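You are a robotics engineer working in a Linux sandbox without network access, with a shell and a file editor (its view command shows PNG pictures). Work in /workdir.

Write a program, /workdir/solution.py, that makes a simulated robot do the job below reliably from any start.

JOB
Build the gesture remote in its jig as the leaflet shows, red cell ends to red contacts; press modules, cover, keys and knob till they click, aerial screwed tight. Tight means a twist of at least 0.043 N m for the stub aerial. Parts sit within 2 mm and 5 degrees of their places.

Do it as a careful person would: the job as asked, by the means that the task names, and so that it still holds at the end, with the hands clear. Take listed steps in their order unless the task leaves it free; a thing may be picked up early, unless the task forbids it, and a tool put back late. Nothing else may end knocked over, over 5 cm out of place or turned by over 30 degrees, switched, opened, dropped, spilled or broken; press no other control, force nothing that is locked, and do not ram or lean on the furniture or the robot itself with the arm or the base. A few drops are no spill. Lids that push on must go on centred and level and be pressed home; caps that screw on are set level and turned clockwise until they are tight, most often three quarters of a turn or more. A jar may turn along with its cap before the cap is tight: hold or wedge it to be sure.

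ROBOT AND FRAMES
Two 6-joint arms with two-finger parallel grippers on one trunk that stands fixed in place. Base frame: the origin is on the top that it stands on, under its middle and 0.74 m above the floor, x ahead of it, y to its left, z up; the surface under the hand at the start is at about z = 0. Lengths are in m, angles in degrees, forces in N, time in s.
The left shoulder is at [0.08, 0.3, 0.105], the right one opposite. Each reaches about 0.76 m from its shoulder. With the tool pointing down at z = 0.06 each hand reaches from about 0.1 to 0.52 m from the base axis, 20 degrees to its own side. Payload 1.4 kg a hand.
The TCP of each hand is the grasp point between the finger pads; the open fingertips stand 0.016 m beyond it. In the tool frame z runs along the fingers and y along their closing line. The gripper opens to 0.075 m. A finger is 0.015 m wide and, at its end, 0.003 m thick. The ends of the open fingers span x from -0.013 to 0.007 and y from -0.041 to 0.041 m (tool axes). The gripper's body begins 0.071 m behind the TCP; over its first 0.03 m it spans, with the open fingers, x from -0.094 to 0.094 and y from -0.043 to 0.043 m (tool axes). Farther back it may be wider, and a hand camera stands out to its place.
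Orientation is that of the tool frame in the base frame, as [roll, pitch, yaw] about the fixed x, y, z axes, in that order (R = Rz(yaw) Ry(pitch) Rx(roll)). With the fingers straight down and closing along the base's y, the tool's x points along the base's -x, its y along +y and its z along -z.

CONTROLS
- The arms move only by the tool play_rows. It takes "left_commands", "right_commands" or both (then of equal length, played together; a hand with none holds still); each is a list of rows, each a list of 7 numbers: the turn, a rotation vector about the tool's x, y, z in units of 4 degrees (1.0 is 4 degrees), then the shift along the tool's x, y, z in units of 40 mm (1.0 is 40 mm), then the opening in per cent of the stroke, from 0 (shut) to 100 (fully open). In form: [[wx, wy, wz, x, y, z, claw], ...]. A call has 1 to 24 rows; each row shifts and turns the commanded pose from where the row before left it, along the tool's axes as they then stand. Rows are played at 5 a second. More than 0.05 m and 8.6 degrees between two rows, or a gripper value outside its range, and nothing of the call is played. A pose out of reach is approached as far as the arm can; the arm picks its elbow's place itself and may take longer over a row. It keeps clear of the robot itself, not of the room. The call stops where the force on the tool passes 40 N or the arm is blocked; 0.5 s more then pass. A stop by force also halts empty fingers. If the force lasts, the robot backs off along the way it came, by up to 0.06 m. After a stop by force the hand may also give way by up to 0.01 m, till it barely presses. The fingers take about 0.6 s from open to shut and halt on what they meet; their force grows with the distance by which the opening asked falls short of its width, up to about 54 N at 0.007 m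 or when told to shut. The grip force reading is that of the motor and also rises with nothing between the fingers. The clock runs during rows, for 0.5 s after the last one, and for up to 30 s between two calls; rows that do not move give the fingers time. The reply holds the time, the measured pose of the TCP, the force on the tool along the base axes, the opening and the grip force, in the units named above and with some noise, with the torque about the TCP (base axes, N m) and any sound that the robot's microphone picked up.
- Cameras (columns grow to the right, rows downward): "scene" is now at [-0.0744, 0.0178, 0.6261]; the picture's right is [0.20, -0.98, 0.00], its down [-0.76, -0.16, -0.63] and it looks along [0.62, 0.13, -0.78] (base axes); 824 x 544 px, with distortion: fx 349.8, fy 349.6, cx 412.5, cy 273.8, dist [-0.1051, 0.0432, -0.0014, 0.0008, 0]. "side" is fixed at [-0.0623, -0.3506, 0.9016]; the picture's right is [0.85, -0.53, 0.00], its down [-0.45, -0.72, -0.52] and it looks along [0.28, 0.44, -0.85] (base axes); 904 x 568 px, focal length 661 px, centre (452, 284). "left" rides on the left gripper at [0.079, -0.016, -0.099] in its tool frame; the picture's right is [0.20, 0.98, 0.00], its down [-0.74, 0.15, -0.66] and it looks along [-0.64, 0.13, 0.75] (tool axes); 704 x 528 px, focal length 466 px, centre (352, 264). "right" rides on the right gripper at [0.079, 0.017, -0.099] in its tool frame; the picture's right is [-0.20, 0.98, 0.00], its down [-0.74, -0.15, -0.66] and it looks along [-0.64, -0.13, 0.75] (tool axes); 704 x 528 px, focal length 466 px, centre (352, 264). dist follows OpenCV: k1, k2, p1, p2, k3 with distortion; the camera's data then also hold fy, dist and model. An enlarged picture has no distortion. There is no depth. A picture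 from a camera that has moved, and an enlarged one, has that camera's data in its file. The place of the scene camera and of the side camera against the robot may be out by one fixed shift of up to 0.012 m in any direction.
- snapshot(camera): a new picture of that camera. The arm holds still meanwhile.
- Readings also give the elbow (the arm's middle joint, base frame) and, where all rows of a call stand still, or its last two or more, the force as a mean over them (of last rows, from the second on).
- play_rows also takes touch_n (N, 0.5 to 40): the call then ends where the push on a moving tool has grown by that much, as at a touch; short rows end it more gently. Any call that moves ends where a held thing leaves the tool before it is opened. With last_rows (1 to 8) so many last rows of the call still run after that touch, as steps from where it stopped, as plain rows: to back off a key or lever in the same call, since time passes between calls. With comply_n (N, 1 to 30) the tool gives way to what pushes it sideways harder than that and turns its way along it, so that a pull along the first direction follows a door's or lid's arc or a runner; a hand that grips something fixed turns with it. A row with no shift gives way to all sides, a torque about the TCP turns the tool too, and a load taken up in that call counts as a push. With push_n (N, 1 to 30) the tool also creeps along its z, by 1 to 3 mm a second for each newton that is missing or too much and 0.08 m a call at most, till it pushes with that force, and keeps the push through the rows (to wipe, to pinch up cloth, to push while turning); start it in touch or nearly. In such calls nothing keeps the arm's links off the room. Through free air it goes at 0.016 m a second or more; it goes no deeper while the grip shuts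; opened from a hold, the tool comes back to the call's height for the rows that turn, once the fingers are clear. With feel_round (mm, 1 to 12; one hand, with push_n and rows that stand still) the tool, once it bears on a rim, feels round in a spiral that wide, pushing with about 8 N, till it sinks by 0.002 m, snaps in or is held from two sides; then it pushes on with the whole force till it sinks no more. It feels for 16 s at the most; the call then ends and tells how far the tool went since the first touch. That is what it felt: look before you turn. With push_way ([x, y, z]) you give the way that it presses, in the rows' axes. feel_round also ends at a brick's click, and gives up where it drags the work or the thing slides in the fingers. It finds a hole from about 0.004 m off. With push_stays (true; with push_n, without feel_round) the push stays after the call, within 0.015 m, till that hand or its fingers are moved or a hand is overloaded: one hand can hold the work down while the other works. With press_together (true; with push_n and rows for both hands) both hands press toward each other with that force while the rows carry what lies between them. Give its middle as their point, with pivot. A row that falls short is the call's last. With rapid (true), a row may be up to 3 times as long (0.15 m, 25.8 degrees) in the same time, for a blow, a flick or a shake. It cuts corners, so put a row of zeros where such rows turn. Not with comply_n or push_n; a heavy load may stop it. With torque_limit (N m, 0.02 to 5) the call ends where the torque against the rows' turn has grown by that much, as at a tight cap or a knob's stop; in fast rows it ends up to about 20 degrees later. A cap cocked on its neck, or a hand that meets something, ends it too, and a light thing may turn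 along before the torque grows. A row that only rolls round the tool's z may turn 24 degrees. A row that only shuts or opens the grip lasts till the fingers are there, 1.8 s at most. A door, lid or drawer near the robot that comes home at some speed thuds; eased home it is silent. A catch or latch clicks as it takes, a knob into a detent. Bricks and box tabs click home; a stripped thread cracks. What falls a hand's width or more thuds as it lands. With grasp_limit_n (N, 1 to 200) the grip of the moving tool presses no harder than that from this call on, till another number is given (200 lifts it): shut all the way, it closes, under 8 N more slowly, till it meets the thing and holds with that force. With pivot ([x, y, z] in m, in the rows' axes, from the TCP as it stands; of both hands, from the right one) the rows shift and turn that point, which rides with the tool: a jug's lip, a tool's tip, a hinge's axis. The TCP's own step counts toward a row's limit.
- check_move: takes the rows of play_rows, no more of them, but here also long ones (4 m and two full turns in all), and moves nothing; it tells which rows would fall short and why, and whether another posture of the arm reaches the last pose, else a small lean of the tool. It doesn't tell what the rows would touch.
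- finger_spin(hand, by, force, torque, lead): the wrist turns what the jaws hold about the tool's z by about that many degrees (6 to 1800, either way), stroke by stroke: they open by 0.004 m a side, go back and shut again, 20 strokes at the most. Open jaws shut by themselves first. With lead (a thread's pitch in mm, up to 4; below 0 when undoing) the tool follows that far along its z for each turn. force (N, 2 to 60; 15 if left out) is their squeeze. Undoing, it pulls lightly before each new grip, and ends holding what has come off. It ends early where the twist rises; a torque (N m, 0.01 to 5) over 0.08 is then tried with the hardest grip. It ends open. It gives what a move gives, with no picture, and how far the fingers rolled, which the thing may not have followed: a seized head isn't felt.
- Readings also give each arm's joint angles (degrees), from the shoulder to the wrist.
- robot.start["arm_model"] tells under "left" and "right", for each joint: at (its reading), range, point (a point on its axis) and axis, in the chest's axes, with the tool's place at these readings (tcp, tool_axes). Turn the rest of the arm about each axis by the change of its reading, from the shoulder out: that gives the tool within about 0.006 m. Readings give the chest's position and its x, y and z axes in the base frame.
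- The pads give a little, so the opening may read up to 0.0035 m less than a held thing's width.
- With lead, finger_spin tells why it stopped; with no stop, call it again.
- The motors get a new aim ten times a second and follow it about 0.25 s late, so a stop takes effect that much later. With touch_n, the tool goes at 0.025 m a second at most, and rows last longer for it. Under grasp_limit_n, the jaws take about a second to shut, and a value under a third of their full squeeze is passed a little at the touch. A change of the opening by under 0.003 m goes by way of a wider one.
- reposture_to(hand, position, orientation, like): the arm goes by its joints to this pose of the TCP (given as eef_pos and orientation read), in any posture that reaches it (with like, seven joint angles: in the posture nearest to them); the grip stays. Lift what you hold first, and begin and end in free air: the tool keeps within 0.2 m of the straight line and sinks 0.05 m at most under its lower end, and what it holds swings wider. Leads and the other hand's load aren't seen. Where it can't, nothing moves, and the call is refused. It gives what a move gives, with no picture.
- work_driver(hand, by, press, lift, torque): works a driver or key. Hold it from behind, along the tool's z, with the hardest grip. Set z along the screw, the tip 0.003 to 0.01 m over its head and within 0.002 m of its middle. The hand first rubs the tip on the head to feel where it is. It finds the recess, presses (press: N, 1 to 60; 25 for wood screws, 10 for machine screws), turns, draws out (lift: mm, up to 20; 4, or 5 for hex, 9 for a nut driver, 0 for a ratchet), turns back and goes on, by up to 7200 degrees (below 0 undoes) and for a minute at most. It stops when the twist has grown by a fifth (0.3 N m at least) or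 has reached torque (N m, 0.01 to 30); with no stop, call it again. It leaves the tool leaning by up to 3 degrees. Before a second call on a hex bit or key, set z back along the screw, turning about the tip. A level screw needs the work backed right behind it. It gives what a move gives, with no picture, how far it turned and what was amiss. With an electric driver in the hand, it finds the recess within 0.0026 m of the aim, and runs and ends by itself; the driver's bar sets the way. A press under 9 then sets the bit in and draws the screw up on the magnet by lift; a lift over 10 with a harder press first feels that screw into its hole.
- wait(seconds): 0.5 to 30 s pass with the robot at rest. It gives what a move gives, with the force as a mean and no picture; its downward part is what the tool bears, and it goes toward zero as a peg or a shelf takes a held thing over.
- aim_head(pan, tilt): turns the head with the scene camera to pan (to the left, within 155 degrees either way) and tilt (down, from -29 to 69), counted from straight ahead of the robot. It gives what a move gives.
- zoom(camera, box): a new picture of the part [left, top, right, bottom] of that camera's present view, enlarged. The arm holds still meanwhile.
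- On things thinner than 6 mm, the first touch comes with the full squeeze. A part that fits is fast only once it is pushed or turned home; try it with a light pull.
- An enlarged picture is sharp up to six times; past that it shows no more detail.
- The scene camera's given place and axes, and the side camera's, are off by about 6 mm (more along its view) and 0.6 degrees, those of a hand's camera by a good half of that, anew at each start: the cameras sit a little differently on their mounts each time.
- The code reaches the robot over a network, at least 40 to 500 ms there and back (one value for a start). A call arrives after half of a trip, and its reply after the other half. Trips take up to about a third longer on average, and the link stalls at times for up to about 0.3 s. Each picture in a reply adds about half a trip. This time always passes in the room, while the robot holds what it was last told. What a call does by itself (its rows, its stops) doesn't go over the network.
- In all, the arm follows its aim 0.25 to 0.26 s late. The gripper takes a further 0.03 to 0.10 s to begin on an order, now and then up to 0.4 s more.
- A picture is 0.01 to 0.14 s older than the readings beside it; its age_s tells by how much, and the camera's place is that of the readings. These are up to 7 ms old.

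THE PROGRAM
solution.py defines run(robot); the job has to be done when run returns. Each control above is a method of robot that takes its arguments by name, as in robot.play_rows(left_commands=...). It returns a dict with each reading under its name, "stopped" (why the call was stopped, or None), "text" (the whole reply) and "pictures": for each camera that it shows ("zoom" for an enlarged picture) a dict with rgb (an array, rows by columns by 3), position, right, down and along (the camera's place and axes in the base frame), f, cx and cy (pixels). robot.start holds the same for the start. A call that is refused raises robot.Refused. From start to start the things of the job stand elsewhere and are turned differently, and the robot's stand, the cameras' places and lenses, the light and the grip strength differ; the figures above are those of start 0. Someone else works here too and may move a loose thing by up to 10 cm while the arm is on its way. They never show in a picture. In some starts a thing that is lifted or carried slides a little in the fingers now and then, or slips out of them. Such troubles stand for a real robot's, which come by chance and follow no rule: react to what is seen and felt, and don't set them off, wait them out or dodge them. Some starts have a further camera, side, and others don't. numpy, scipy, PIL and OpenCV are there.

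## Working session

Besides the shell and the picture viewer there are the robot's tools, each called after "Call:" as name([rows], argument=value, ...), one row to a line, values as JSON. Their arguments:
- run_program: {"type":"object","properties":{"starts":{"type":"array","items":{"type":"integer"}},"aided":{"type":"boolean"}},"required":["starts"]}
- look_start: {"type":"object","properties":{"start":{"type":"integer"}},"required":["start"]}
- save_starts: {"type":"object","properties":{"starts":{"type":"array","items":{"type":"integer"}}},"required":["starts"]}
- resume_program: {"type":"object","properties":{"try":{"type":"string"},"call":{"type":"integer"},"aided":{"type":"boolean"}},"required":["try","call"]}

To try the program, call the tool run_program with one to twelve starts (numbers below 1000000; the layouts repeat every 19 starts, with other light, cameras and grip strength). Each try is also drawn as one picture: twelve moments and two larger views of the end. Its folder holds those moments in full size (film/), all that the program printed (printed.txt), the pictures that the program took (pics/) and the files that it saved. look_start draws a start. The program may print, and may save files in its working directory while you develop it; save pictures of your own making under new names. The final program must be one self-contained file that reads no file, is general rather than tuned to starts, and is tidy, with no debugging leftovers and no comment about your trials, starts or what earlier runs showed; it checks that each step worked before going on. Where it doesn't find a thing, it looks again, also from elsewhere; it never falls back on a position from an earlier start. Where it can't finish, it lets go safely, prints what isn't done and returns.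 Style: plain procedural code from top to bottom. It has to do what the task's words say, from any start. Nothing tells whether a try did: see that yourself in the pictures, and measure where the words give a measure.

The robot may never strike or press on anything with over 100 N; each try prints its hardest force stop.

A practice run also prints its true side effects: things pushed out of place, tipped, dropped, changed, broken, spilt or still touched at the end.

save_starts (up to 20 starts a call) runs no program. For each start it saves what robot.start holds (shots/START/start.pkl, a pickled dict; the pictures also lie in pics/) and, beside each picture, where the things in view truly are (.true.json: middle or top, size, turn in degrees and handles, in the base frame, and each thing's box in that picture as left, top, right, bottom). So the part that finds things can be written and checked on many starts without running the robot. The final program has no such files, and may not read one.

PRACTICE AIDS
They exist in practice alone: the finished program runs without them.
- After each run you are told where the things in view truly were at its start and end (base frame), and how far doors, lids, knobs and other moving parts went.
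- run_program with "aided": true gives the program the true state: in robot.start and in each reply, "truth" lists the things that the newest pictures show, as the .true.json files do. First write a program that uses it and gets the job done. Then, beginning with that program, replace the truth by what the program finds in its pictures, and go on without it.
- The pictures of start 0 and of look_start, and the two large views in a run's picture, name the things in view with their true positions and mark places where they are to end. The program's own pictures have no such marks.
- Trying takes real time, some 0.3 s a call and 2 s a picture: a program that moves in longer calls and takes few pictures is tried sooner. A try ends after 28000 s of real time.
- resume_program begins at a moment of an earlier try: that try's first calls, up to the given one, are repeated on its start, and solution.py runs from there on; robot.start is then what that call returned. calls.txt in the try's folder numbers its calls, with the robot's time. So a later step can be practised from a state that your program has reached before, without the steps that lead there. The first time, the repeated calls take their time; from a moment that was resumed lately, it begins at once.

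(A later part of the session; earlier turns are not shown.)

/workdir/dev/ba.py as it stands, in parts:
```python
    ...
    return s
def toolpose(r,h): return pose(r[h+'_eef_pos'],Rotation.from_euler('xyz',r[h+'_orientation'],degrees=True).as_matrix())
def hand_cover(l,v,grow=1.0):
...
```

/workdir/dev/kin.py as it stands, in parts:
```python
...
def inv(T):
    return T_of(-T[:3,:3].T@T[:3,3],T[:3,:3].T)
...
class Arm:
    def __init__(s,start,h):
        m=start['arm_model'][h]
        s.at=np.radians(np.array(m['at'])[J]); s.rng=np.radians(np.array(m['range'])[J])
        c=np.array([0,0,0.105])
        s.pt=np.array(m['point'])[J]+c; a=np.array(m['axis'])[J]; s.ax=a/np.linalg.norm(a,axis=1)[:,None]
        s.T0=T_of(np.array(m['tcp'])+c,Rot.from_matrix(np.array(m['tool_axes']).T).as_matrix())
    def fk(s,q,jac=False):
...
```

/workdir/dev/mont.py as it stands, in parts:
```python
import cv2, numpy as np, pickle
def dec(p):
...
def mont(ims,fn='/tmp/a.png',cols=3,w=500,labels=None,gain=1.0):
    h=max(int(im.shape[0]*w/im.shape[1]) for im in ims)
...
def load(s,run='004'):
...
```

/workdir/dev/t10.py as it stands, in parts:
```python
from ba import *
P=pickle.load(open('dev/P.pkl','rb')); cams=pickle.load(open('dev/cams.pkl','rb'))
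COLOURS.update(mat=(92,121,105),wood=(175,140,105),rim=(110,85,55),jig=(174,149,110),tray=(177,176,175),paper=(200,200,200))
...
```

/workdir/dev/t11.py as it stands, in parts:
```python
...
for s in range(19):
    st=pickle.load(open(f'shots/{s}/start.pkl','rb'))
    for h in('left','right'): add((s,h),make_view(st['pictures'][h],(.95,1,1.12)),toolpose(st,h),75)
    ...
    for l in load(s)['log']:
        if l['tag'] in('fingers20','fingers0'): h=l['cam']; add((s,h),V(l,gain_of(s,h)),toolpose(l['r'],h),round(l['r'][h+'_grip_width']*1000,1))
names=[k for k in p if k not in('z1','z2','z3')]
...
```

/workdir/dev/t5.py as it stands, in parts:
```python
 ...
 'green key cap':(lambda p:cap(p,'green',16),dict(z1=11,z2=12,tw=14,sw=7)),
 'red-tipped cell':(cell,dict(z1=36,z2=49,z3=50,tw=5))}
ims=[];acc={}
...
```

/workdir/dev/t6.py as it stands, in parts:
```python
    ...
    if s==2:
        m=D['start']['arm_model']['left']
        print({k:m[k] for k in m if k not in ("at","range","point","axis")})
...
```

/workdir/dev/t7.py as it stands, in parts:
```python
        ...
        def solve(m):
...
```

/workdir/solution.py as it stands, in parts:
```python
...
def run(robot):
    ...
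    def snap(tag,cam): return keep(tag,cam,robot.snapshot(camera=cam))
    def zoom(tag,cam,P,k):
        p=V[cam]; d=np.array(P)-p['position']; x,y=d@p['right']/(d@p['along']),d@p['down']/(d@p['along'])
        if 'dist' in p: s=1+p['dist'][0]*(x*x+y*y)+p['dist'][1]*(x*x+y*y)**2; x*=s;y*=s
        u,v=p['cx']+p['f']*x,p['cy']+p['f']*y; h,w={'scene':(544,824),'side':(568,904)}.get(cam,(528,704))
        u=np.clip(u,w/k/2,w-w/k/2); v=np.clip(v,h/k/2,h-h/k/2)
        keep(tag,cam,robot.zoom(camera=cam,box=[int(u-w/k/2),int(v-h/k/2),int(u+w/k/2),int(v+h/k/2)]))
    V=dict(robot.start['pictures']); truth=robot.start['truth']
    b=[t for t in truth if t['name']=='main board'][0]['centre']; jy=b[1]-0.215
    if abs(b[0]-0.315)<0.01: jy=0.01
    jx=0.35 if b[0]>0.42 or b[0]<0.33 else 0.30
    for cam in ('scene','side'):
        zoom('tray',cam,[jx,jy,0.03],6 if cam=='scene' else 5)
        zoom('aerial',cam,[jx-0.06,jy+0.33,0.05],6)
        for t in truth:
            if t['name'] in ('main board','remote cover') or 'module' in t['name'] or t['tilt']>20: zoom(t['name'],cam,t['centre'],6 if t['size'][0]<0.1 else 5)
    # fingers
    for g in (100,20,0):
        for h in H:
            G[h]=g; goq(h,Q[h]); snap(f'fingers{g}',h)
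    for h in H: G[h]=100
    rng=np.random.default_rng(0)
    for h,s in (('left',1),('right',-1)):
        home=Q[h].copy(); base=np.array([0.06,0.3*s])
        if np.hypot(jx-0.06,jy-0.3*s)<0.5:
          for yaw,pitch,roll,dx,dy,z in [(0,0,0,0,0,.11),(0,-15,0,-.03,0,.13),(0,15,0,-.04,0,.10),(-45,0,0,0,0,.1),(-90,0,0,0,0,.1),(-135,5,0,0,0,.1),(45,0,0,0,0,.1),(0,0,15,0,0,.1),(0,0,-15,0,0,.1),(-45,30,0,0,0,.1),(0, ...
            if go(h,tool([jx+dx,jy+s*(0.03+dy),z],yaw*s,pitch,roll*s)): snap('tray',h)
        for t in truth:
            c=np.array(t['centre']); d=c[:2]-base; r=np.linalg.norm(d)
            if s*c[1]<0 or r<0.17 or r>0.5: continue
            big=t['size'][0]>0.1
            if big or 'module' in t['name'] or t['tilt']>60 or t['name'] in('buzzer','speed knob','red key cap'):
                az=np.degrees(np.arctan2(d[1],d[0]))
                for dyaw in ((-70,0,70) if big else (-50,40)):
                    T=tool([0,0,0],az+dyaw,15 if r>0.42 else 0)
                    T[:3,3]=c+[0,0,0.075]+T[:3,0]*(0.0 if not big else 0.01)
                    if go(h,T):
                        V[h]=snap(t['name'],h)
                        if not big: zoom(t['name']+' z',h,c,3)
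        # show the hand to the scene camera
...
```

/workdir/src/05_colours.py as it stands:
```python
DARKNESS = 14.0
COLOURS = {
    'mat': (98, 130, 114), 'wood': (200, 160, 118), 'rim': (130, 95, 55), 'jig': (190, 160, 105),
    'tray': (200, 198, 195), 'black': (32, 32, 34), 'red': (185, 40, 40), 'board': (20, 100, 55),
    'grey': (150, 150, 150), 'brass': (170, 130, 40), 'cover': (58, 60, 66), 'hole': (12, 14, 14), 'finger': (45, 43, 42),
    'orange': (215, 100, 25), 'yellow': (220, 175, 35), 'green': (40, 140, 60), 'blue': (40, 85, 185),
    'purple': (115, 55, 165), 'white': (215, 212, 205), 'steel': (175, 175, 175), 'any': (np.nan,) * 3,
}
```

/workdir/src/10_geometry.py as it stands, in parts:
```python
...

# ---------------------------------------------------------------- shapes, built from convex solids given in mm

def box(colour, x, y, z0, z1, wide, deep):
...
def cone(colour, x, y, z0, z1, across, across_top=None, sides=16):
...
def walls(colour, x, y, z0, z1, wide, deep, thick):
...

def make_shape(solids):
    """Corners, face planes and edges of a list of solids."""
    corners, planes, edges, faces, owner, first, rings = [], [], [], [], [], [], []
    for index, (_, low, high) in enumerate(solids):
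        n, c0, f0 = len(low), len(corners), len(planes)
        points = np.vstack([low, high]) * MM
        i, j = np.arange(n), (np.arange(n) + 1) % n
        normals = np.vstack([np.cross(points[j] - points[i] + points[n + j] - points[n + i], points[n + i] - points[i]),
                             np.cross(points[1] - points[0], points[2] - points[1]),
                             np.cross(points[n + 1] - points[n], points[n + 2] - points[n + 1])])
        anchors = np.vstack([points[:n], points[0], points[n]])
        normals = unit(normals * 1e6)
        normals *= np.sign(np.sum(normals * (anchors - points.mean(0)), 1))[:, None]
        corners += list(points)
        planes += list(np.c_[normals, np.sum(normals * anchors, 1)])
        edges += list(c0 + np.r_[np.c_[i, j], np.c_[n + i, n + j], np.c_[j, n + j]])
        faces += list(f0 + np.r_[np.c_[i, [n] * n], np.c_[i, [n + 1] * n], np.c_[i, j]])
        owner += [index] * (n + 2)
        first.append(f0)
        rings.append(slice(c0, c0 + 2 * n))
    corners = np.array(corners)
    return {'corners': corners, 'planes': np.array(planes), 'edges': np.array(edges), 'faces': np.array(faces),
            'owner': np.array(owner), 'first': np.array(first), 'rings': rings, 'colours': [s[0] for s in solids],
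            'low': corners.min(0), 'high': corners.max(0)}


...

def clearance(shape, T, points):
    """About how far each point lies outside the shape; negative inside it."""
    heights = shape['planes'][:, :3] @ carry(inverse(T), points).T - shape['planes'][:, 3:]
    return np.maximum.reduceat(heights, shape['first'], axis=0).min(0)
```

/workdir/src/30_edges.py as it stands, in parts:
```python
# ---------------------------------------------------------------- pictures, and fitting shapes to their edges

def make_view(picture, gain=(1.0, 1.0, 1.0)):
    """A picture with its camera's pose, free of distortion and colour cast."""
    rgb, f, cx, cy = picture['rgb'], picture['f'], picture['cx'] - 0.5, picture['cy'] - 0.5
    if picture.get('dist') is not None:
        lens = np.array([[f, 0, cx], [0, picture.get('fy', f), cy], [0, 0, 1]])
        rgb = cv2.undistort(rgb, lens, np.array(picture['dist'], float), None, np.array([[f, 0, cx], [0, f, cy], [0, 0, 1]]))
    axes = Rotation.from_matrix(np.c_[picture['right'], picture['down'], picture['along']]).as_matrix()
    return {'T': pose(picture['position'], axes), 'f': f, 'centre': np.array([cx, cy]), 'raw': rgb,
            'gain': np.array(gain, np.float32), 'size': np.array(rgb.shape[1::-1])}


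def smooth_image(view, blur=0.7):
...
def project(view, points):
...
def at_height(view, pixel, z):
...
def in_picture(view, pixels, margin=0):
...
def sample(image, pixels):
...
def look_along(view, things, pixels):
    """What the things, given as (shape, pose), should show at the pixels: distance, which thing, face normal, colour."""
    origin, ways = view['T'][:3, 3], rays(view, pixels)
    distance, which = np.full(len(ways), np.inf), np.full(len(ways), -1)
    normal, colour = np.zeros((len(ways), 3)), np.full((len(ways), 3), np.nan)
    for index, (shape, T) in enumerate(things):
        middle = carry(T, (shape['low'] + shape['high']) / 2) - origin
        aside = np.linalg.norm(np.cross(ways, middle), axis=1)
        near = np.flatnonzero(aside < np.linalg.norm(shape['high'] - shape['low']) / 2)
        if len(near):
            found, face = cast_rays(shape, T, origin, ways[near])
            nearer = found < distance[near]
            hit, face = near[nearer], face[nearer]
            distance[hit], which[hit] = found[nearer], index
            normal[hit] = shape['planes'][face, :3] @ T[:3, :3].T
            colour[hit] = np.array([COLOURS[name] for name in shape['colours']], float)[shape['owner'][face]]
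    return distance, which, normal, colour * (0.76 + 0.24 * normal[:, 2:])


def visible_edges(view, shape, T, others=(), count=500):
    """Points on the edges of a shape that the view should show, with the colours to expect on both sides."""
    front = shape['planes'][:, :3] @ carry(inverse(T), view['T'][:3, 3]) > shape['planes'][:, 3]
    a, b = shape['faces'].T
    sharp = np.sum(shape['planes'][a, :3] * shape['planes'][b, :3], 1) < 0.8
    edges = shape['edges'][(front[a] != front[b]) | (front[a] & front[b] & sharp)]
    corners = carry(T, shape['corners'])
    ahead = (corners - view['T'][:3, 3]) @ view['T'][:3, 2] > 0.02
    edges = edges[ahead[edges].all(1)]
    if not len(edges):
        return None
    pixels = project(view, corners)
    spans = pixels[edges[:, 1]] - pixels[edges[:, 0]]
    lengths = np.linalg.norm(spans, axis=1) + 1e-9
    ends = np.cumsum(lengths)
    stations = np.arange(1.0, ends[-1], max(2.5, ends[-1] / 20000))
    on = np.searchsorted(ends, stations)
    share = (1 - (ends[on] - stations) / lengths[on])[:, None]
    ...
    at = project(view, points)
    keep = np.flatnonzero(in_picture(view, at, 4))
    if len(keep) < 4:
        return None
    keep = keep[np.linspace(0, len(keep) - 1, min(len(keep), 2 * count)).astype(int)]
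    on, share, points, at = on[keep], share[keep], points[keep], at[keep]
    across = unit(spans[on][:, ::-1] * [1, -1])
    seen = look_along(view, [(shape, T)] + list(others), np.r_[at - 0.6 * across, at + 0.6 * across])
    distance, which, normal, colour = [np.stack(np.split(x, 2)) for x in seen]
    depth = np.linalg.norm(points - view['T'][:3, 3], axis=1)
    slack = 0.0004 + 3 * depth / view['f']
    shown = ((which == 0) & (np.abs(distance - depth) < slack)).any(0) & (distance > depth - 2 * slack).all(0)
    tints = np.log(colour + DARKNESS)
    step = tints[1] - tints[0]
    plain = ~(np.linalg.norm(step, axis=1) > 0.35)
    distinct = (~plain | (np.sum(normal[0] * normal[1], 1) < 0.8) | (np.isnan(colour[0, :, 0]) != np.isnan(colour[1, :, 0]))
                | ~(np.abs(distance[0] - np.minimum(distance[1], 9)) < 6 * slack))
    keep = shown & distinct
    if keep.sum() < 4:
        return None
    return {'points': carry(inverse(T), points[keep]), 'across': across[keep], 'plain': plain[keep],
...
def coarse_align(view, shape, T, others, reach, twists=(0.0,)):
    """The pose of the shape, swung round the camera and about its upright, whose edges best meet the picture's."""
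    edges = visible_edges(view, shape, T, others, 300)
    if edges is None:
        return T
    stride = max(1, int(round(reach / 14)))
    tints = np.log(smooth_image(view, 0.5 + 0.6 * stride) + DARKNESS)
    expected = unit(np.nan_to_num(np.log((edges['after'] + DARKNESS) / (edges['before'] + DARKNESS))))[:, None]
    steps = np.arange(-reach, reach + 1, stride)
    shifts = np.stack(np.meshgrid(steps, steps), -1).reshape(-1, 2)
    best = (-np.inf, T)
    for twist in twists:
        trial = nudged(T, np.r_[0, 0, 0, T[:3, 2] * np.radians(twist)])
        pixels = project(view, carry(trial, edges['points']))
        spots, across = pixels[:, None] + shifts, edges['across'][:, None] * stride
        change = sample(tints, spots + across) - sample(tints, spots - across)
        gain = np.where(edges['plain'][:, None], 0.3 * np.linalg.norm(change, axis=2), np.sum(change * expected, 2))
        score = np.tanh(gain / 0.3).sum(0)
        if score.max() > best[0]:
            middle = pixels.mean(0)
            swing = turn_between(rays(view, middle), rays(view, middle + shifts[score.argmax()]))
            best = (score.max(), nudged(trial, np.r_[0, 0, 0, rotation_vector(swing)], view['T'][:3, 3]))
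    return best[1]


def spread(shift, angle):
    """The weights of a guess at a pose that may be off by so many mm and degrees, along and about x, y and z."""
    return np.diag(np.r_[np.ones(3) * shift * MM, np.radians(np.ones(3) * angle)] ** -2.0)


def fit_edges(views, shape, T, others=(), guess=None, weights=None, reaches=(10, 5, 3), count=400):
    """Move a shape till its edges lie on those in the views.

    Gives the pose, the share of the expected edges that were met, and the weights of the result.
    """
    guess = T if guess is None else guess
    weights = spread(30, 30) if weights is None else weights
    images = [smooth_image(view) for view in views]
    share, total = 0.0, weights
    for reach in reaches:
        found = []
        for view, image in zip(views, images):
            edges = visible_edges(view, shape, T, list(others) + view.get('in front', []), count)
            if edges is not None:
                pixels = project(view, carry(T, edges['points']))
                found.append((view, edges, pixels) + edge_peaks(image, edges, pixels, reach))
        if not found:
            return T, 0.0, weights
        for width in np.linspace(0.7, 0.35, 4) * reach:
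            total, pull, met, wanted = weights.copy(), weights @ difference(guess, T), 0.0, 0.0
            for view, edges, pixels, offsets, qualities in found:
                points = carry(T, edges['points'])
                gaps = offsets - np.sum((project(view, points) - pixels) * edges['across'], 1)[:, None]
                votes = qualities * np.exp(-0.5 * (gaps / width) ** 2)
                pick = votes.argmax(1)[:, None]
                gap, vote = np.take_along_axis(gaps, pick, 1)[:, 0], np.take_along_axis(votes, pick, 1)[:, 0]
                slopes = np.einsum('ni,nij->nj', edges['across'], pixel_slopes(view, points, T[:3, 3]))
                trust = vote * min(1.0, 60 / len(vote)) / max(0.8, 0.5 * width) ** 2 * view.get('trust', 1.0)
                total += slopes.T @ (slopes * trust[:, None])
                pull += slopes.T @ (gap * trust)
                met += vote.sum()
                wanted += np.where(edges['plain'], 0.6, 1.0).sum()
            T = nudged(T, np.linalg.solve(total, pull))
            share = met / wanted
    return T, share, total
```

```bash
cd /workdir; mkdir -p old; cp -r src old/src0; cp solution.py old/explore.py; rm src/05_colours.py
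cat > src/00_head.py <<'E'
"""Builds the gesture remote in its jig: cells, board, modules, cover, keys, knob and aerial.

Things are found by fitting their shapes to the pictures. The arms are calibrated on the tray, and every
grip and every placing is aimed with the hand's own camera and checked afterwards.
"""
import cv2
import numpy as np
from scipy.spatial.transform import Rotation

cv2.setNumThreads(1)


E
python - <<'E'
s=open('/workdir/src/10_geometry.py').read()
tail=s[s.index('# ---------------------------------------------------------------- shapes'):]
head='''# ---------------------------------------------------------------- poses, singly or in stacks

MM = 0.001
AHEAD, ASIDE, UP = np.eye(3)


def unit(v):
    return v / (np.linalg.norm(v, axis=-1, keepdims=True) + 1e-12)


def cross_matrix(v):
    return np.cross(np.eye(3), np.asarray(v, float)[..., None, :])


def rotation(vector):
    angle = np.linalg.norm(vector, axis=-1)[..., None, None]
    K = cross_matrix(unit(np.asarray(vector, float)))
    return np.eye(3) + np.sin(angle) * K + (1 - np.cos(angle)) * (K @ K)


def rotation_vector(R):
    return Rotation.from_matrix(R).as_rotvec()


def turn(axis, degrees):
    return rotation(unit(np.asarray(axis, float)) * np.radians(degrees)[..., None])


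def angle_between(a, b):
    cosine = np.sum(unit(np.asarray(a, float)) * unit(np.asarray(b, float)), -1)
    return np.degrees(np.arccos(np.clip(cosine, -1, 1)))


def turn_between(a, b):
    """The shortest turn that takes direction a to direction b."""
    axis = np.cross(a, b)
    if np.linalg.norm(axis) < 1e-9:
        axis = np.cross(a, ASIDE if abs(a[1]) < 0.9 else AHEAD)
    return turn(axis, angle_between(a, b))


def heading(direction):
    return np.degrees(np.arctan2(direction[..., 1], direction[..., 0]))


def pose(position=(0, 0, 0), R=np.eye(3)):
    position = np.asarray(position, float)
    T = np.zeros(np.broadcast_shapes(position.shape[:-1], R.shape[:-2]) + (4, 4))
    T[..., :3, :3], T[..., :3, 3], T[..., 3, 3] = R, position, 1
    return T


def inverse(T):
    R = np.swapaxes(T[..., :3, :3], -1, -2)
    return pose(-(R @ T[..., :3, 3:])[..., 0], R)


def carry(T, points):
    return np.asarray(points) @ np.swapaxes(T[..., :3, :3], -1, -2) + (T[..., None, :3, 3] if T.ndim > 2 else T[:3, 3])


def shifted(T, shift):
    return pose(T[..., :3, 3] + shift, T[..., :3, :3])


def nudged(T, step, about=None):
    """T shifted by step[:3] and turned by step[3:] about a point, both in the outer frame's axes."""
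    about = T[:3, 3] if about is None else about
    R = rotation(step[3:])
    return pose(about + R @ (T[:3, 3] - about) + step[:3], R @ T[:3, :3])


def difference(A, B):
    """The step that takes pose B to pose A."""
    return np.concatenate([A[..., :3, 3] - B[..., :3, 3],
                           rotation_vector(A[..., :3, :3] @ np.swapaxes(B[..., :3, :3], -1, -2))], -1)


def apart(A, B):
    """How far two poses lie apart, in mm and in degrees."""
    step = difference(A, B)
    return np.linalg.norm(step[..., :3], axis=-1) / MM, np.degrees(np.linalg.norm(step[..., 3:], axis=-1))


def spread(shift, angle):
    """The weights of a guess at a pose that may be off by so many mm and degrees, along and about x, y and z."""
    return np.diag(np.r_[np.ones(3) * shift * MM, np.radians(np.ones(3) * angle)] ** -2.0)


def weights_from(weights, offset):
    """Weights that hold at a point, as seen from a pose from which that point lies at the offset."""
    lever = np.eye(6)
    lever[:3, 3:] = -cross_matrix(offset)
    return lever.T @ weights @ lever


def loosened(weights, slack):
    """The weights of a pose that is off by both of two errors."""
    return np.linalg.inv(np.linalg.inv(weights) + np.linalg.inv(slack))


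'''
tail=tail.replace('''def make_shape(solids):''','''def set_at(T, solids):
    return [(colour, carry(T, low * MM) / MM, carry(T, high * MM) / MM) for colour, low, high in solids]


def make_shape(solids):''').replace("""'colours': [s[0] for s in solids],
            'low': corners.min(0), 'high': corners.max(0)}""","""'colours': [s[0] for s in solids],
            'low': corners.min(0), 'high': corners.max(0), 'middle': (corners.min(0) + corners.max(0)) / 2,
            'radius': np.linalg.norm(corners - (corners.min(0) + corners.max(0)) / 2, axis=1).max()}""")
tail=tail[:tail.index('def clearance')]
open('/workdir/src/10_geometry.py','w').write(head+tail)
E
cat > src/15_things.py <<'E'
# ---------------------------------------------------------------- the things of the job
# The remote's own frame has x to the right and y away, as in the leaflet, and begins under the tray's middle.

DARKNESS = 14.0
COLOURS = {
    'mat': (92, 121, 105), 'wood': (170, 136, 102), 'rim': (135, 100, 62), 'jig': (174, 149, 110),
    'tray': (177, 176, 175), 'board': (40, 105, 60), 'cover': (54, 56, 61), 'black': (35, 33, 33),
    'finger': (50, 49, 46), 'grey': (115, 122, 122), 'brass': (110, 100, 25), 'white': (205, 203, 198),
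    'red': (152, 38, 33), 'orange': (185, 88, 26), 'yellow': (215, 175, 30), 'green': (50, 131, 64),
    'blue': (47, 84, 153), 'purple': (98, 59, 149), 'any': (np.nan,) * 3,
}
MAT_TOP = 18 * MM
CELL_ROWS = {28: 1, 0: -1, -28: 1}
PINS = [(-68, 36), (68, -20)]
KEYS = {'blue': (-8, -4), 'purple': (22, -4), 'yellow': (52, -4), 'green': (-8, -33), 'red': (22, -33), 'white': (52, -33)}
KNOB, STUD, BUZZER = (-60, -20), (69, 34), (-33, -20)
TRAY_FLOOR, TRAY_RIM, BOARD_SEAT, COVER_HEIGHT = 3.4, 17.5, 18.9, 26

TABLE = [box('wood', 0, 0, -60, -18, 2400, 2400)]
MAT = [box('mat', 0, 15, -2, 0, 679, 319), box('rim', 0, 15, -18, -2, 679, 319)]
PEGS = [box('jig', x, y + dy, 0, 4.5, 5.5, 3.5) for x in (-170, -130) for y in (-38, -74, -110) for dy in (-8.5, 8.5)]
RAILS = [box('any', -215, 90, 0, 10, 156, 92)]
LEAFLET = [box('any', 0, 288 + rise / 3, -18, rise + 20, 2400, 200) for rise in range(-18, 260, 20)]
TRAY = ([box('tray', 0, 0, 0, TRAY_FLOOR, 160.8, 96.8)] + walls('tray', 0, 0, 0, TRAY_RIM, 168, 104, 3.6)
        + walls('jig', 0, 0, 0, 8.8, 184.7, 120.8, 7.2))
TRAY_INSIDE = (
    [cone('tray', x, y, TRAY_FLOOR, BOARD_SEAT, 7, sides=12)
     for x, y in [(68, 36), (-68, -36), (40, 0), (-40, 0), (0, 42), (0, -42)]]
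    + [cone('tray', x, y, z0, z1, across, sides=12)
       for x, y in PINS for z0, z1, across in [(TRAY_FLOOR, BOARD_SEAT, 10), (BOARD_SEAT, 25, 4.2)]]
    + [box('red' if end == red else 'black', 27 * end, y, TRAY_FLOOR, 14.7, 2.9, 16)
       for y, red in CELL_ROWS.items() for end in (-1, 1)]
    + [box('tray', x, y + dy, TRAY_FLOOR, 10.5, 6, 3.3) for y in CELL_ROWS for x in (-20, 20) for dy in (-8.85, 8.85)]
    + [box('red', 11 * red, y, TRAY_FLOOR, TRAY_FLOOR + 0.1, *size)
       for y, red in CELL_ROWS.items() for size in [(6.4, 1.2), (1.2, 6.4)]])
STEMS = ([cone('grey', x, y, 21, 27, 4.4, sides=12) for x, y in KEYS.values()]
         + [cone('any', *KNOB, 21, 29, 5.8, sides=12), cone('brass', *STUD, 21, 29, 4.8, sides=12)])
BOARD = ([box('board', 0, 0, 0, 1.6, 152, 88)] + [cone('any', x, y, 1.6, 1.65, 5.1, sides=12) for x, y in PINS]
         + [solid for x, y in KEYS.values()
            for solid in (box('black', x, y, 1.6, 11, 12, 12), cone('grey', x, y, 11, 21, 8, sides=12))]
         + [box('any', *KNOB, 1.6, 9.6, 14, 14), cone('any', *KNOB, 9.6, 21, 8.2, sides=12),
            cone('any', *STUD, 1.6, 21, 8, sides=12), box('black', *BUZZER, 1.6, 7.4, 6, 6)]
         + [box('black', x, y, 1.6, 7.4, wide, 3.6) for x, y, wide in [(-45, 30, 12), (0, 28, 30), (43, 30, 16)]]
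         + [box('black', -48, 4, 1.6, 3, 14, 9), box('black', -28, 6, 1.6, 3, 7, 5)] + STEMS)
COVER = ([box('cover', 0, 0, 0, COVER_HEIGHT, 168, 104)] + walls('cover', 0, 28, COVER_HEIGHT, 36, 60, 36, 3)
         + [cone('any', x, y, COVER_HEIGHT, COVER_HEIGHT + 0.05, 10) for x, y in list(KEYS.values()) + [KNOB, STUD]]
         + [box('any', 0, 28, COVER_HEIGHT, COVER_HEIGHT + 0.05, 46, 22)])
CELL = set_at(pose(R=turn(ASIDE, 90)), [cone('black', 0, 0, -24.8, 10.6, 14, sides=24),
                                        cone('red', 0, 0, 10.6, 24.4, 14, sides=24), cone('any', 0, 0, 24.4, 25.2, 5)])
AERIAL = [cone('brass', 0, 0, 0, 9, 12.8, sides=24), cone('black', 0, 0, 9, 32, 13, sides=24),
          cone('black', 0, 0, 32, 78, 13, 9.1, sides=24), cone('black', 0, 0, 78, 81, 9.1, 6.3, sides=24)]
BUZZER_BODY = (walls('black', 0, 0, 0, 7, 12.7, 12.7, 2)
               + [cone('black', 0, 0, 7, 14.4, 16, sides=24), cone('grey', 0, 0, 14.4, 14.45, 3)])


def module_body(colour, plate, socket, body, top, chip_colour, chip):
    return (walls('black', 0, 0, 0, 7.2, *socket, 2) + [box(colour, 0, 0, 7.2, 8.4, *plate), box(colour, 0, 0, 8.4, top, *body),
                                                        box(chip_colour, 0, 0, top, top + chip[2], *chip[:2])])


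def cap_body(colour, across, shoulder, top, across_top):
    return [cone('any', 0, 0, -0.05, 0, 7), cone(colour, 0, 0, 0, shoulder, across, sides=32),
            cone(colour, 0, 0, shoulder, top, across, across_top, sides=32)]


def finger_solids(opening):
    """Both fingers in the tool frame, from rings of z, least x, most x, inner y and outer y."""
    rings = [(15.5, -4, 7, 0, 2), (6, -12.8, 6.9, -0.1, 4.2), (-10, -27, 7.1, 0.5, 6.4), (-35, -48.8, 7.6, 2, 16),
             (-57.5, -74, 8, 3, 25.3)]
    solids = []
    for side in (-1, 1):
        outlines = [np.array([[x, side * (opening / MM / 2 + y), z] for x, y in [(x1, y0), (x0, y0), (x0, y1), (x1, y1)]])
                    for z, x0, x1, y0, y1 in rings]
        solids += [('finger', upper, lower) for lower, upper in zip(outlines, outlines[1:])]
    return solids


PALM = [box('finger', -38, 0, -85, -57, 94, 130)]
FINGERTIP = 15.5 * MM


E
cat > src/20_arm.py <<'E'
# ---------------------------------------------------------------- the arms and their errors
# Joint angles here: swing, shoulder, elbow, wrist, sideways tilt and roll, counted alike for both arms.

JOINT_RANGES = np.radians([[-135, 135], [-85, 115], [18, 172], [-88, 88], [-85, 85], [-118, 118]])
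# The errors of an arm: joint offsets, shift and turn of its foot, shift and turn of its tool, sag of two joints.
ERROR_SIZES = np.r_[np.radians([2.5] * 6), [7 * MM] * 3, np.radians([0.6] * 3), [1.2 * MM] * 3, np.radians([0.3] * 3),
                    np.radians([2, 0.5])]


def reading(reply, side):
    return pose(reply[side + '_eef_pos'], Rotation.from_euler('xyz', reply[side + '_orientation'], degrees=True).as_matrix())


def camera_pose(picture):
    return pose(picture['position'], Rotation.from_matrix(np.c_[picture['right'], picture['down'], picture['along']]).as_matrix())


def make_arm(start, side):
    model = start['arm_model'][side]
    foot, shoulder, _, elbow, wrist, tilt, roll = np.array(model['point']) + start['chest position']
    roll_axis = unit(np.array(model['axis'][6]))
    centre = roll + roll_axis * ((tilt - roll) @ roll_axis)
    return {'side': side, 'outward': np.sign(foot[1]), 'foot': foot * [1, 1, 0],
            'shoulder': (np.linalg.norm((shoulder - foot)[:2]), shoulder[2]),
            'links': np.linalg.norm([elbow - shoulder, wrist - elbow, centre - wrist], axis=1),
            'bend': np.radians(angle_between(elbow - shoulder, wrist - elbow) - model['at'][3]),
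            'tcp': np.array(model['tool_axes']) @ (np.array(model['tcp']) + start['chest position'] - centre),
            'camera': inverse(reading(start, side)) @ camera_pose(start['pictures'][side]), 'mount': np.eye(4),
            'errors': np.zeros(len(ERROR_SIZES)), 'sightings': [], 'fix': np.eye(4), 'parked': False,
            'read': reading(start, side), 'opening': start[side + '_grip_width'], 'claw': 100.0, 'held': None}


def arm_points(arm, q):
    """Shoulder, elbow, wrist and wrist centre."""
    slants = np.cumsum(q[..., 1:4], -1) + [0, arm['bend'], 0]
    steps = np.stack([np.sin(slants), np.cos(slants)], -1) * arm['links'][:, None]
    out, up = np.moveaxis(np.cumsum(np.insert(steps, 0, arm['shoulder'], -2), -2), -1, 0)
    return np.stack([out * np.cos(q[..., :1]), out * np.sin(q[..., :1]), up], -1) + arm['foot']


def forward(arm, q):
    degrees = np.degrees(q)
    R = (turn(UP, degrees[..., 0]) @ turn(ASIDE, degrees[..., 1:4].sum(-1)) @ turn(AHEAD, degrees[..., 4])
         @ turn(UP, degrees[..., 5]))
    return pose(arm_points(arm, q)[..., 3, :] + R @ arm['tcp'], R)


def joints_for(arm, T):
    """The joint angles for a tool pose; NaN where it is too far."""
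    centre = T[..., :3, 3] - T[..., :3, :3] @ arm['tcp'] - arm['foot']
    swing = np.arctan2(centre[..., 1], centre[..., 0])
    cos, sin = np.cos(swing)[..., None], np.sin(swing)[..., None]
    out_row, side_row = cos * T[..., 0, :3] + sin * T[..., 1, :3], cos * T[..., 1, :3] - sin * T[..., 0, :3]
    slant = np.arctan2(out_row[..., 2], T[..., 2, 2]) % (2 * np.pi)
    upper, fore, last = arm['links']
    out = np.hypot(centre[..., 0], centre[..., 1]) - arm['shoulder'][0] - last * np.sin(slant)
    up = centre[..., 2] - arm['shoulder'][1] - last * np.cos(slant)
    with np.errstate(invalid='ignore'):
        crook = np.arccos((out ** 2 + up ** 2 - upper ** 2 - fore ** 2) / (2 * upper * fore))
    shoulder = np.arctan2(out, up) - np.arctan2(fore * np.sin(crook), upper + fore * np.cos(crook))
    elbow = crook - arm['bend']
    return np.stack([swing, shoulder, elbow, slant - shoulder - elbow, -np.arcsin(np.clip(side_row[..., 2], -1, 1)),
                     np.arctan2(side_row[..., 0], side_row[..., 1])], -1)


def error_parts(arm, errors, q):
    """The joints' errors at these angles, and the errors of foot and tool as poses."""
    offsets = np.broadcast_to(errors[:6], q.shape).copy()
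    offsets[..., 1] += errors[18] * (0.5 * np.sin(q[..., 1]) - 0.2)
    offsets[..., 3] += errors[19] * np.sin(q[..., 1:4].sum(-1))
    return offsets, nudged(np.eye(4), errors[6:12], arm['foot']), nudged(np.eye(4), errors[12:18])


def true_pose(arm, q, errors=None):
    offsets, foot, tool = error_parts(arm, arm['errors'] if errors is None else errors, q)
    return foot @ forward(arm, q + offsets) @ tool


def joints_to_reach(arm, T):
    """The joint angles to ask for, so that the tool truly gets to T."""
    _, foot, tool = error_parts(arm, arm['errors'], np.zeros(6))
    q = joints_for(arm, inverse(foot) @ T @ inverse(tool))
    return q - error_parts(arm, arm['errors'], q - arm['errors'][:6])[0]


def joint_room(q):
    """Degrees left to the nearest end of a joint's range."""
    return np.nan_to_num(np.degrees(np.minimum(q - JOINT_RANGES[:, 0], JOINT_RANGES[:, 1] - q).min(-1)), nan=-99.0)


def hand_pose(arm):
    """Where the tool truly is: by the arm's calibration, and by what its camera last saw here."""
    return arm['fix'] @ true_pose(arm, joints_for(arm, arm['read']))


def calibrate(arm):
    """Fit the arm's errors to its sightings: the joint angles, the camera's true pose and the weights of that."""
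    q, cameras, weights = [np.array(column) for column in zip(*arm['sightings'])]
    seen = cameras @ inverse(arm['mount'] @ arm['camera'])
    roots = np.swapaxes(np.linalg.cholesky(weights), 1, 2)

    def misfit(errors):
        return (roots @ difference(true_pose(arm, q, errors), seen)[..., None])[..., 0]

    for _ in range(4):
        now = misfit(arm['errors'])
        slopes = np.stack([(misfit(arm['errors'] + step) - now) * 1e3 for step in np.diag(ERROR_SIZES) / 1e3], -1)
        trust = 1 / np.sqrt(1 + np.sum(now ** 2, 1, keepdims=True) / 30)
        slopes, now = (slopes * trust[..., None]).reshape(-1, len(ERROR_SIZES)), (now * trust).ravel()
        arm['errors'] = arm['errors'] - ERROR_SIZES * np.linalg.solve(
            slopes.T @ slopes + np.eye(len(ERROR_SIZES)), slopes.T @ now + arm['errors'] / ERROR_SIZES)


def tool_pose(position, facing, pitch=0.0, lean=0.0):
    """The tool with its camera facing that heading, and the fingers pitched that way and leant sideways."""
    return pose(position, turn(UP, facing) @ turn(ASIDE, 180 - np.asarray(pitch, float)) @ turn(AHEAD, lean))


E
python - <<'E'
s=open('/workdir/src/30_edges.py').read()
s=s.replace("""    axes = Rotation.from_matrix(np.c_[picture['right'], picture['down'], picture['along']]).as_matrix()
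    return {'T': pose(picture['position'], axes), 'f': f, 'centre': np.array([cx, cy]), 'raw': rgb,
            'gain': np.array(gain, np.float32), 'size': np.array(rgb.shape[1::-1])}""","""    return {'T': camera_pose(picture), 'f': f, 'centre': np.array([cx, cy]), 'raw': rgb, 'in front': [],
            'gain': np.array(gain, np.float32), 'size': np.array(rgb.shape[1::-1])}""")
s=s.replace("""distance, which thing, face normal, colour.\"\"\"""","""distance, thing, solid, normal, colour.\"\"\"""")
s=s.replace("""    distance, which = np.full(len(ways), np.inf), np.full(len(ways), -1)
""","""    distance, which, solid = np.full(len(ways), np.inf), np.full(len(ways), -1), np.full(len(ways), -1)
""")
s=s.replace("""        middle = carry(T, (shape['low'] + shape['high']) / 2) - origin
        aside = np.linalg.norm(np.cross(ways, middle), axis=1)
        near = np.flatnonzero(aside < np.linalg.norm(shape['high'] - shape['low']) / 2)
""","""        middle = carry(T, shape['middle']) - origin
        near = np.flatnonzero(middle @ middle - (ways @ middle) ** 2 < shape['radius'] ** 2)
""")
s=s.replace("""            distance[hit], which[hit] = found[nearer], index
""","""            distance[hit], which[hit], solid[hit] = found[nearer], index, shape['owner'][face]
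""").replace("""float)[shape['owner'][face]]
    return distance, which, normal,""","""float)[solid[hit]]
    return distance, which, solid, normal,""")
s=s.replace("""    edges = shape['edges'][(front[a] != front[b]) | (front[a] & front[b] & sharp)]
""","""    drawn = (front[a] != front[b]) | (front[a] & front[b] & sharp)
""").replace("""    edges = edges[ahead[edges].all(1)]
""","""    drawn &= ahead[shape['edges']].all(1)
    edges, owner, outline = shape['edges'][drawn], shape['owner'][a[drawn]], (front[a] != front[b])[drawn]
""")
s=s.replace("distance, which, normal, colour = [np.stack","distance, which, solid, normal, colour = [np.stack")
s=s.replace("""    shown = ((which == 0) & (np.abs(distance - depth) < slack)).any(0) & (distance > depth - 2 * slack).all(0)
""","""    own = (which == 0) & ((np.abs(distance - depth) < slack) | ((solid == owner[on]) & outline[on]))
    shown = own.any(0) & (own | (distance > depth - 2 * slack)).all(0)
""")
a=s.index('def spread'); b=s.index('def fit_edges'); s=s[:a]+s[b:]
s=s.replace("view.get('in front', [])","view['in front']").replace(" * view.get('trust', 1.0)","")
s=s.replace("visible_edges(view, shape, T, others, 300)","visible_edges(view, shape, T, list(others) + view['in front'], 300)")
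open('/workdir/src/30_edges.py','w').write(s+'\n\n')
E
cat > dev/t12.py <<'E'
from core import *
D=load(3); st=pickle.load(open('shots/3/start.pkl','rb'))
for h in('left','right'):
    arm=make_arm(st,h); print({k:arm[k] for k in('foot','shoulder','links','bend','tcp')},arm['tcp']*1000,arm['links']*1000)
    for l in D['log'][::17]:
        T=reading(l['r'],h); q=joints_for(arm,T); print(np.degrees(q).round(1),np.array(l['r'][h+'_joint angles'])[[0,1,3,4,5,6]],apart(forward(arm,q),T)[0].round(4))
t=time.time(); T=tool_pose(np.random.rand(50000,3)*.4,np.random.rand(50000)*360); print(time.time()-t); q=joints_to_reach(arm,T); joint_room(q); print(time.time()-t)
E
python dev/t12.py
```

```text
{'foot': array([0.06, 0.3 , 0.  ]), 'shoulder': (np.float64(0.020000249998437525), np.float64(0.1052)), 'links': array([0.26, 0.25, 0.07]), 'bend': np.float64(-0.2398635010223149), 'tcp': array([0.04, 0.  , 0.17])} [ 43.99   0.05 166.33] [264.05 252.24  73.97]
[-0.3 24.9 72.1 82.5  0.4 -0.7] [ 0.2 25.  72.1 82.6 89.6  0.7] 0.0
[-0.3 24.9 72.1 82.5  0.4 -0.7] [ 0.2 25.  72.1 82.6 89.6  0.7] 0.0
[-40.5  -7.1 119.2  38.4   2.6   3.3] [ 40.5  -7.1 119.2  38.5  87.5  -3.3] 0.0
[-54.4  19.5  80.5  80.    0.3  35.2] [ 54.4  19.4  80.5  80.   89.7 -35.2] 0.0
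[-0.1 16.  82.9 81.1 -0.3 -0.7] [ 0.2 16.  82.8 81.1 90.3  0.8] 0.0
[-0.2 16.  82.9 81.1 -0.3 -0.8] [ 0.1 16.  82.8 81.1 90.3  0.7] 0.0
{'foot': array([ 0.06, -0.3 ,  0.  ]), 'shoulder': (np.float64(0.020000249998437525), np.float64(0.1052)), 'links': array([0.26, 0.25, 0.07]), 'bend': np.float64(-0.2403330924808253), 'tcp': array([0.04, 0.  , 0.17])} [ 43.98   0.02 166.27] [264.01 252.21  74.  ]
[ 0.2 24.9 72.8 81.9 -0.4  0.7] [ 0.2 24.9 72.8 81.9 89.6  0.7] 0.0
[ 0.2 24.9 72.8 81.9 -0.4  0.7] [ 0.2 24.9 72.8 81.9 89.6  0.7] 0.0
[-0.  16.2 82.8 81.2 -0.1  0.2] [ 0.  16.2 82.7 81.3 89.9  0.2] 0.0
[-0.1 16.3 82.7 81.3 -0.1  0.1] [ 0.  16.2 82.7 81.3 89.9  0.2] 0.0
[ 38.4  34.3  65.3  69.6  -9.3 -38.5] [ 38.4  34.3  65.3  69.6  80.7 -38.5] 0.0
[ 27.4 -17.8 140.6   6.1 -55.7 -33.7] [ 27.5 -17.8 140.5   6.3  34.3 -33.8] 0.0
0.04616975784301758
0.08646798133850098
```

```bash
cd /workdir
cat > src/17_parts.py <<'E'
def grips_across(centre, closing, width, depths, slides=((0, 0, 0),), pitches=range(-180, 180, 10), cost=0.0, fitting=True):
    """Ways to grip a part, in its frame and in mm: the fingertips reach past the centre by one of the depths."""
    closing = unit(np.array(closing, float))
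    down = -UP if abs(closing[2]) < 0.5 else AHEAD
    grips = []
    for y in (closing, -closing):
        for pitch in pitches:
            z = turn(y, pitch) @ down
            R = np.c_[np.cross(y, z), y, z]
            for depth in depths:
                for slide in slides:
                    grips.append((pose((np.add(centre, slide) + depth * z) * MM - FINGERTIP * z, R), width * MM,
                                  cost + 0.15 * (max(depths) - depth) + 0.04 * np.linalg.norm(slide), fitting))
    return grips


def turns_about(axis, count):
    return pose(R=turn(axis, np.arange(count) * 360 / count))


def tipped(about, degrees):
    """Which way is up, in a part's frame, when it lies tipped about that axis of its own."""
    return [turn(about, d) @ UP for d in degrees]


def make_part(name, kind, solids, place, turns, grips, rests, entry, colour):
    """A part: its place in the remote, the turns that leave it the same, its ways to lie, and its depth of entry in mm."""
    frames, widths, costs, fitting = [np.array(column) for column in zip(*grips)]
    return {'name': name, 'kind': kind, 'solids': solids, 'shape': make_shape(solids), 'place': place, 'turns': turns,
            'grips': frames, 'widths': widths, 'costs': costs, 'fitting': fitting, 'rests': np.array(rests),
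            'entry': entry * MM, 'colour': colour, 'T': None, 'done': False, 'misses': 0}


def place_at(x, y, z, facing=0):
    return pose(np.array([x, y, z]) * MM, turn(UP, facing))


def make_cap(name, kind, colour, spot, across, shoulder, top, across_top, seat):
    grips = (grips_across((0, 0, top / 2), ASIDE, across, (2, 3.5, 5), [(0, 0, 0), (0, 0, 2)])
             + grips_across((0, 0, top / 2), UP, top, (2, 5), pitches=[0], cost=1, fitting=False))
    return make_part(name, kind, cap_body(colour, across, shoulder, top, across_top), place_at(*spot, seat),
                     turns_about(UP, 24), grips, tipped(ASIDE, (0, 90, 180)), 8, colour)


def make_module(name, colour, spot, plate, leans, *body):
    grips = (grips_across((0, 0, 8), ASIDE, plate[1], (2.5, 4, 5.5), [(0, 0, 0), (-4, 0, 0), (4, 0, 0)])
             + grips_across((0, 0, 8), AHEAD, plate[0], (2.5, 4, 5.5), [(0, 0, 0), (0, -3, 0), (0, 3, 0)], cost=0.3)
             + grips_across((0, 0, 6.5), UP, 13, (2, 5), pitches=range(0, 360, 90), cost=2, fitting=False))
    rests = tipped(AHEAD, (0, 180) + leans[0]) + tipped(ASIDE, leans[1])
    return make_part(name, 'module', module_body(colour, plate, *body), place_at(*spot, BOARD_SEAT + 1.6),
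                     turns_about(UP, 2), grips, rests, 7, colour)


def make_parts():
    """The parts in the leaflet's order."""
    some_pitch = range(-30, 31, 10)
    cell_grips = (grips_across((0, 0, 0), ASIDE, 14, (1.5, 3, 4.5), [(x, 0, 0) for x in (0, -4, 4, -8, 8, -11, 11)],
                               range(-90, 91, 10))
                  + grips_across((0, 0, 0), AHEAD, 50, (2, 4.5), pitches=[0], cost=2, fitting=False))
    board_grips = (grips_across((-8, -18.5, 7.5), ASIDE, 41, [2.5], [(0, 0, 0), (30, 0, 0)], some_pitch)
                   + grips_across((7, -4, 7.5), AHEAD, 42, [2.5], [(0, 0, 0), (0, -29, 0)], some_pitch))
    cover_grips = (grips_across((0, 28, 31.5), ASIDE, 36, [2.5], [(0, 0, 0), (-18, 0, 0), (18, 0, 0)], some_pitch)
                   + grips_across((0, 22, 31.5), AHEAD, 60, [2.5], pitches=some_pitch, cost=0.3))
    buzzer_grips = ([grip for a in range(0, 90, 15) for grip in
                     grips_across((0, 0, 10), turn(UP, a) @ AHEAD, 16, (2, 3.5, 5), [(0, 0, 0), (0, 0, -1.5)])]
                    + grips_across((0, 0, 7), UP, 14.4, (2, 5), pitches=[0], cost=1, fitting=False))
    aerial_grips = (grips_across((0, 0, 24), ASIDE, 13, [8], pitches=[0])
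                    + grips_across((0, 0, 28), ASIDE, 13, (2.5, 4), cost=0.5, fitting=False))
    return ([make_part('cell', 'cell', CELL, place_at(0, y, TRAY_FLOOR + 7, 90 - 90 * red), turns_about(AHEAD, 24), cell_grips,
                       tipped(ASIDE, (0, 90, -90)), 12, 'red') for y, red in CELL_ROWS.items()]
            + [make_part('board', 'board', BOARD, place_at(0, 0, BOARD_SEAT), turns_about(UP, 1), board_grips, [UP], 7, 'board'),
               make_module('screen module', 'blue', (0, 28), (50, 28), ((39, 110), (46, 100)),
                           (36, 10), (48, 24), 13.6, 'black', (42.8, 19, 0.2)),
               make_module('tilt module', 'purple', (-45, 30), (22, 18), ((64, 90), (73, 90)),
                           (17.6, 11), (22, 18), 11.7, 'black', (7.5, 7, 1.2)),
               make_module('radio module', 'red', (43, 30), (26, 18), ((61, 102), (78, 102)),
                           (23, 10), (24, 16), 13.1, 'any', (15.8, 10.6, 0.4)),
               make_part('buzzer', 'module', BUZZER_BODY, place_at(*BUZZER, BOARD_SEAT + 1.6), turns_about(UP, 4), buzzer_grips,
                         tipped(ASIDE, (0, 80, 180)), 7, 'black'),
               make_part('cover', 'cover', COVER, place_at(0, 0, TRAY_RIM), turns_about(UP, 1), cover_grips, [UP], 32, 'cover')]
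            + [make_cap(colour + ' key', 'key', colour, spot, 16, 11, 12.3, 13.7, 45) for colour, spot in KEYS.items()]
            + [make_cap('knob', 'knob', 'orange', KNOB, 24, 14.7, 16.2, 21, 45),
               make_part('aerial', 'aerial', AERIAL, place_at(*STUD, 44), turns_about(UP, 24), aerial_grips,
                         tipped(ASIDE, (0, 91)), 8, 'black')])


E
cat > src/40_room.py <<'E'
# ---------------------------------------------------------------- what stands in the hands' way

def built_solids(job):
    """What can be seen of the remote as far as it is built, in its own frame."""
    done = [part for part in job['parts'] if part['done']]
    kinds = [part['kind'] for part in done]
    if 'cover' in kinds:
        solids, hidden = set_at(place_at(0, 0, BOARD_SEAT), STEMS), ('cell', 'board', 'module')
    else:
        solids, hidden = ([], ('cell',)) if 'board' in kinds else (TRAY_INSIDE, ())
    return TRAY + solids + [solid for part in done if part['kind'] not in hidden for solid in set_at(part['place'], part['solids'])]


def update_bench(job):
    job['bench shape'] = make_shape(built_solids(job) + MAT)


def loose_things(job, but=None):
    return [(part['shape'], part['T']) for part in job['parts']
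            if part['T'] is not None and not part['done'] and part is not but]


def fixed_things(job):
    feet = [cone('black', *(arm['foot'][:2] + arm['errors'][6:8]) / MM, 0, 130, 90) for arm in job['arms']]
    posts = feet + [cone('black', 0, 0, 0, 40, 100), cone('black', 0, 0, 0, 600, 50)]
    return [(job['bench shape'], job['bench']), (make_shape(PEGS + RAILS + LEAFLET), job['bench']), (make_shape(posts), np.eye(4))]


def height_map(things, centre, half, step):
    """The heights of the things' tops on a square grid."""
    corner, size = centre[:2] - half, int(2 * half / step) + 1
    heights, outlines = np.zeros((size, size), np.float32), []
    for shape, T in things:
        points = carry(T, shape['corners'])
        cells = np.round((points[:, :2] - corner) / step * 16).astype(np.int32)
        outlines += [(points[ring, 2].max(), cells[ring]) for ring in shape['rings']]
    for top, cells in sorted(outlines, key=lambda outline: outline[0]):
        cv2.fillConvexPoly(heights, cv2.convexHull(cells), float(top), shift=4)
    return {'corner': corner, 'step': step, 'heights': heights}


def widened(chart, margin):
    size = 2 * int(round(margin / chart['step'])) + 1
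    return {**chart, 'heights': cv2.dilate(chart['heights'], cv2.getStructuringElement(cv2.MORPH_ELLIPSE, (size, size)))}


def heights_at(chart, points):
    cells = np.clip(((points[..., :2] - chart['corner']) / chart['step'] + 0.5).astype(int), 0, len(chart['heights']) - 1)
    return chart['heights'][cells[..., 1], cells[..., 0]]


def hand_outline():
    """Points on the hand in its own frame, with how far each moves out with the held width and with the gap beside it."""
    points = []
    for z, least, thick in [(15.5, -4, 2), (12.5, -7, 2.8), (9, -10, 3.6), (4, -14.5, 4.5), (-2, -20, 5.4), (-10, -27, 6.5),
                            (-22, -37.5, 11), (-38, -52, 17.5), (-57, -85, 26)]:
        for side in (-1, 1):
            along = np.linspace(least, 7, int(np.ceil((7 - least) / (5 if z > -12 else 15))) + 1)
            points += [(x, side * thick, z, side, side) for x in along]
            points += [(x, side * 0.7, z, side, side * out) for x in (along if z > 15 else (least, 7)) for out in (0, 0.7)]
    points += [(x, y, -58, 0, 0) for x in (-85, -60, -30, 0) for y in (-42, -20, 0, 20, 42)]
    points += [(x, y, z, 0, 0) for x, z in [(72, -90), (100, -100)] for y in (-32, -10, 10, 32)]
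    points += [(x, y, -170, 0, 0) for x in (-80, -10) for y in (-40, 40)]
    return np.array(points) * [MM, MM, MM, 1, 1]


HAND = hand_outline()


def hand_points(T, width, gap):
    sideways = HAND[:, 3] * np.asarray(width)[..., None] / 2 + HAND[:, 4] * gap
    return carry(T, HAND[:, :3]) + sideways[..., None] * T[..., None, :3, 1]


def surroundings(job, centre, but):
    """Height maps round a place, each with the cost of a hand that is clear of it but not of the one before."""
    fixed = fixed_things(job)
    hard, both = [height_map(things, centre, 0.22, MM) for things in (fixed, fixed + loose_things(job, but))]
    return [(widened(both, 4 * MM), 0.0), (widened(both, 2 * MM), 0.6), (widened(both, MM), 1.5), (both, 4.0),
            (widened(hard, MM), 9.0), (hard, 12.0)]


def crowding(charts, T, widths, gap):
    """The cost of the hand's nearness to other things at each of the poses."""
    cost = np.full(len(T), np.inf)
    for first in range(0, len(T), 1500):
        which = np.arange(first, min(first + 1500, len(T)))
        points = hand_points(T[which], widths[which], gap)
        for chart, price in charts:
            clear = (points[..., 2] > heights_at(chart, points) + 1.2 * MM).all(1)
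            cost[which[clear]] = price
            which, points = which[~clear], points[~clear]
    return cost


def strain(arm, T, rise=0.03):
    """The cost of tool poses to an arm that must also get that far above them."""
    q = joints_to_reach(arm, np.stack([T, shifted(T, rise * UP)]))
    room, elbow = joint_room(q).min(0), np.nan_to_num(np.degrees(q[..., 2]).min(0))
    folded = np.clip(np.degrees(q[0, ..., 2]) - 135, 0, None)
    cost = ((angle_between(T[..., :3, 2], -UP) / 28) ** 2 + 1.5 * np.clip(1 - room / 7, 0, None)
            + np.clip(45 - elbow, 0, None) / 12 + folded / 15)
    return np.where(room > 1.0, cost, np.inf)


E
cat > src/45_motion.py <<'E'
# ---------------------------------------------------------------- moving

def note_readings(job, reply):
    for arm in job['arms']:
        arm['read'], arm['opening'] = reading(reply, arm['side']), reply[arm['side'] + '_grip_width']
    return reply


def command_for(arm, T):
    """The pose to ask for, so that the tool truly gets to T."""
    q = joints_to_reach(arm, inverse(arm['fix']) @ T)
    if np.isnan(q).any():
        raise RuntimeError('a pose is out of reach')
    return forward(arm, q)


def rows_through(arm, commands, stride=0.04):
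    rows = []
    for A, B in zip([arm['read']] + list(commands), commands):
        step, (mm, degrees) = difference(B, A), apart(B, A)
        count = int(max(mm * MM / stride, degrees / 8)) + 1
        stations = [nudged(A, step * k / count) for k in range(count + 1)]
        for first, second in zip(stations, stations[1:]):
            D = inverse(first) @ second
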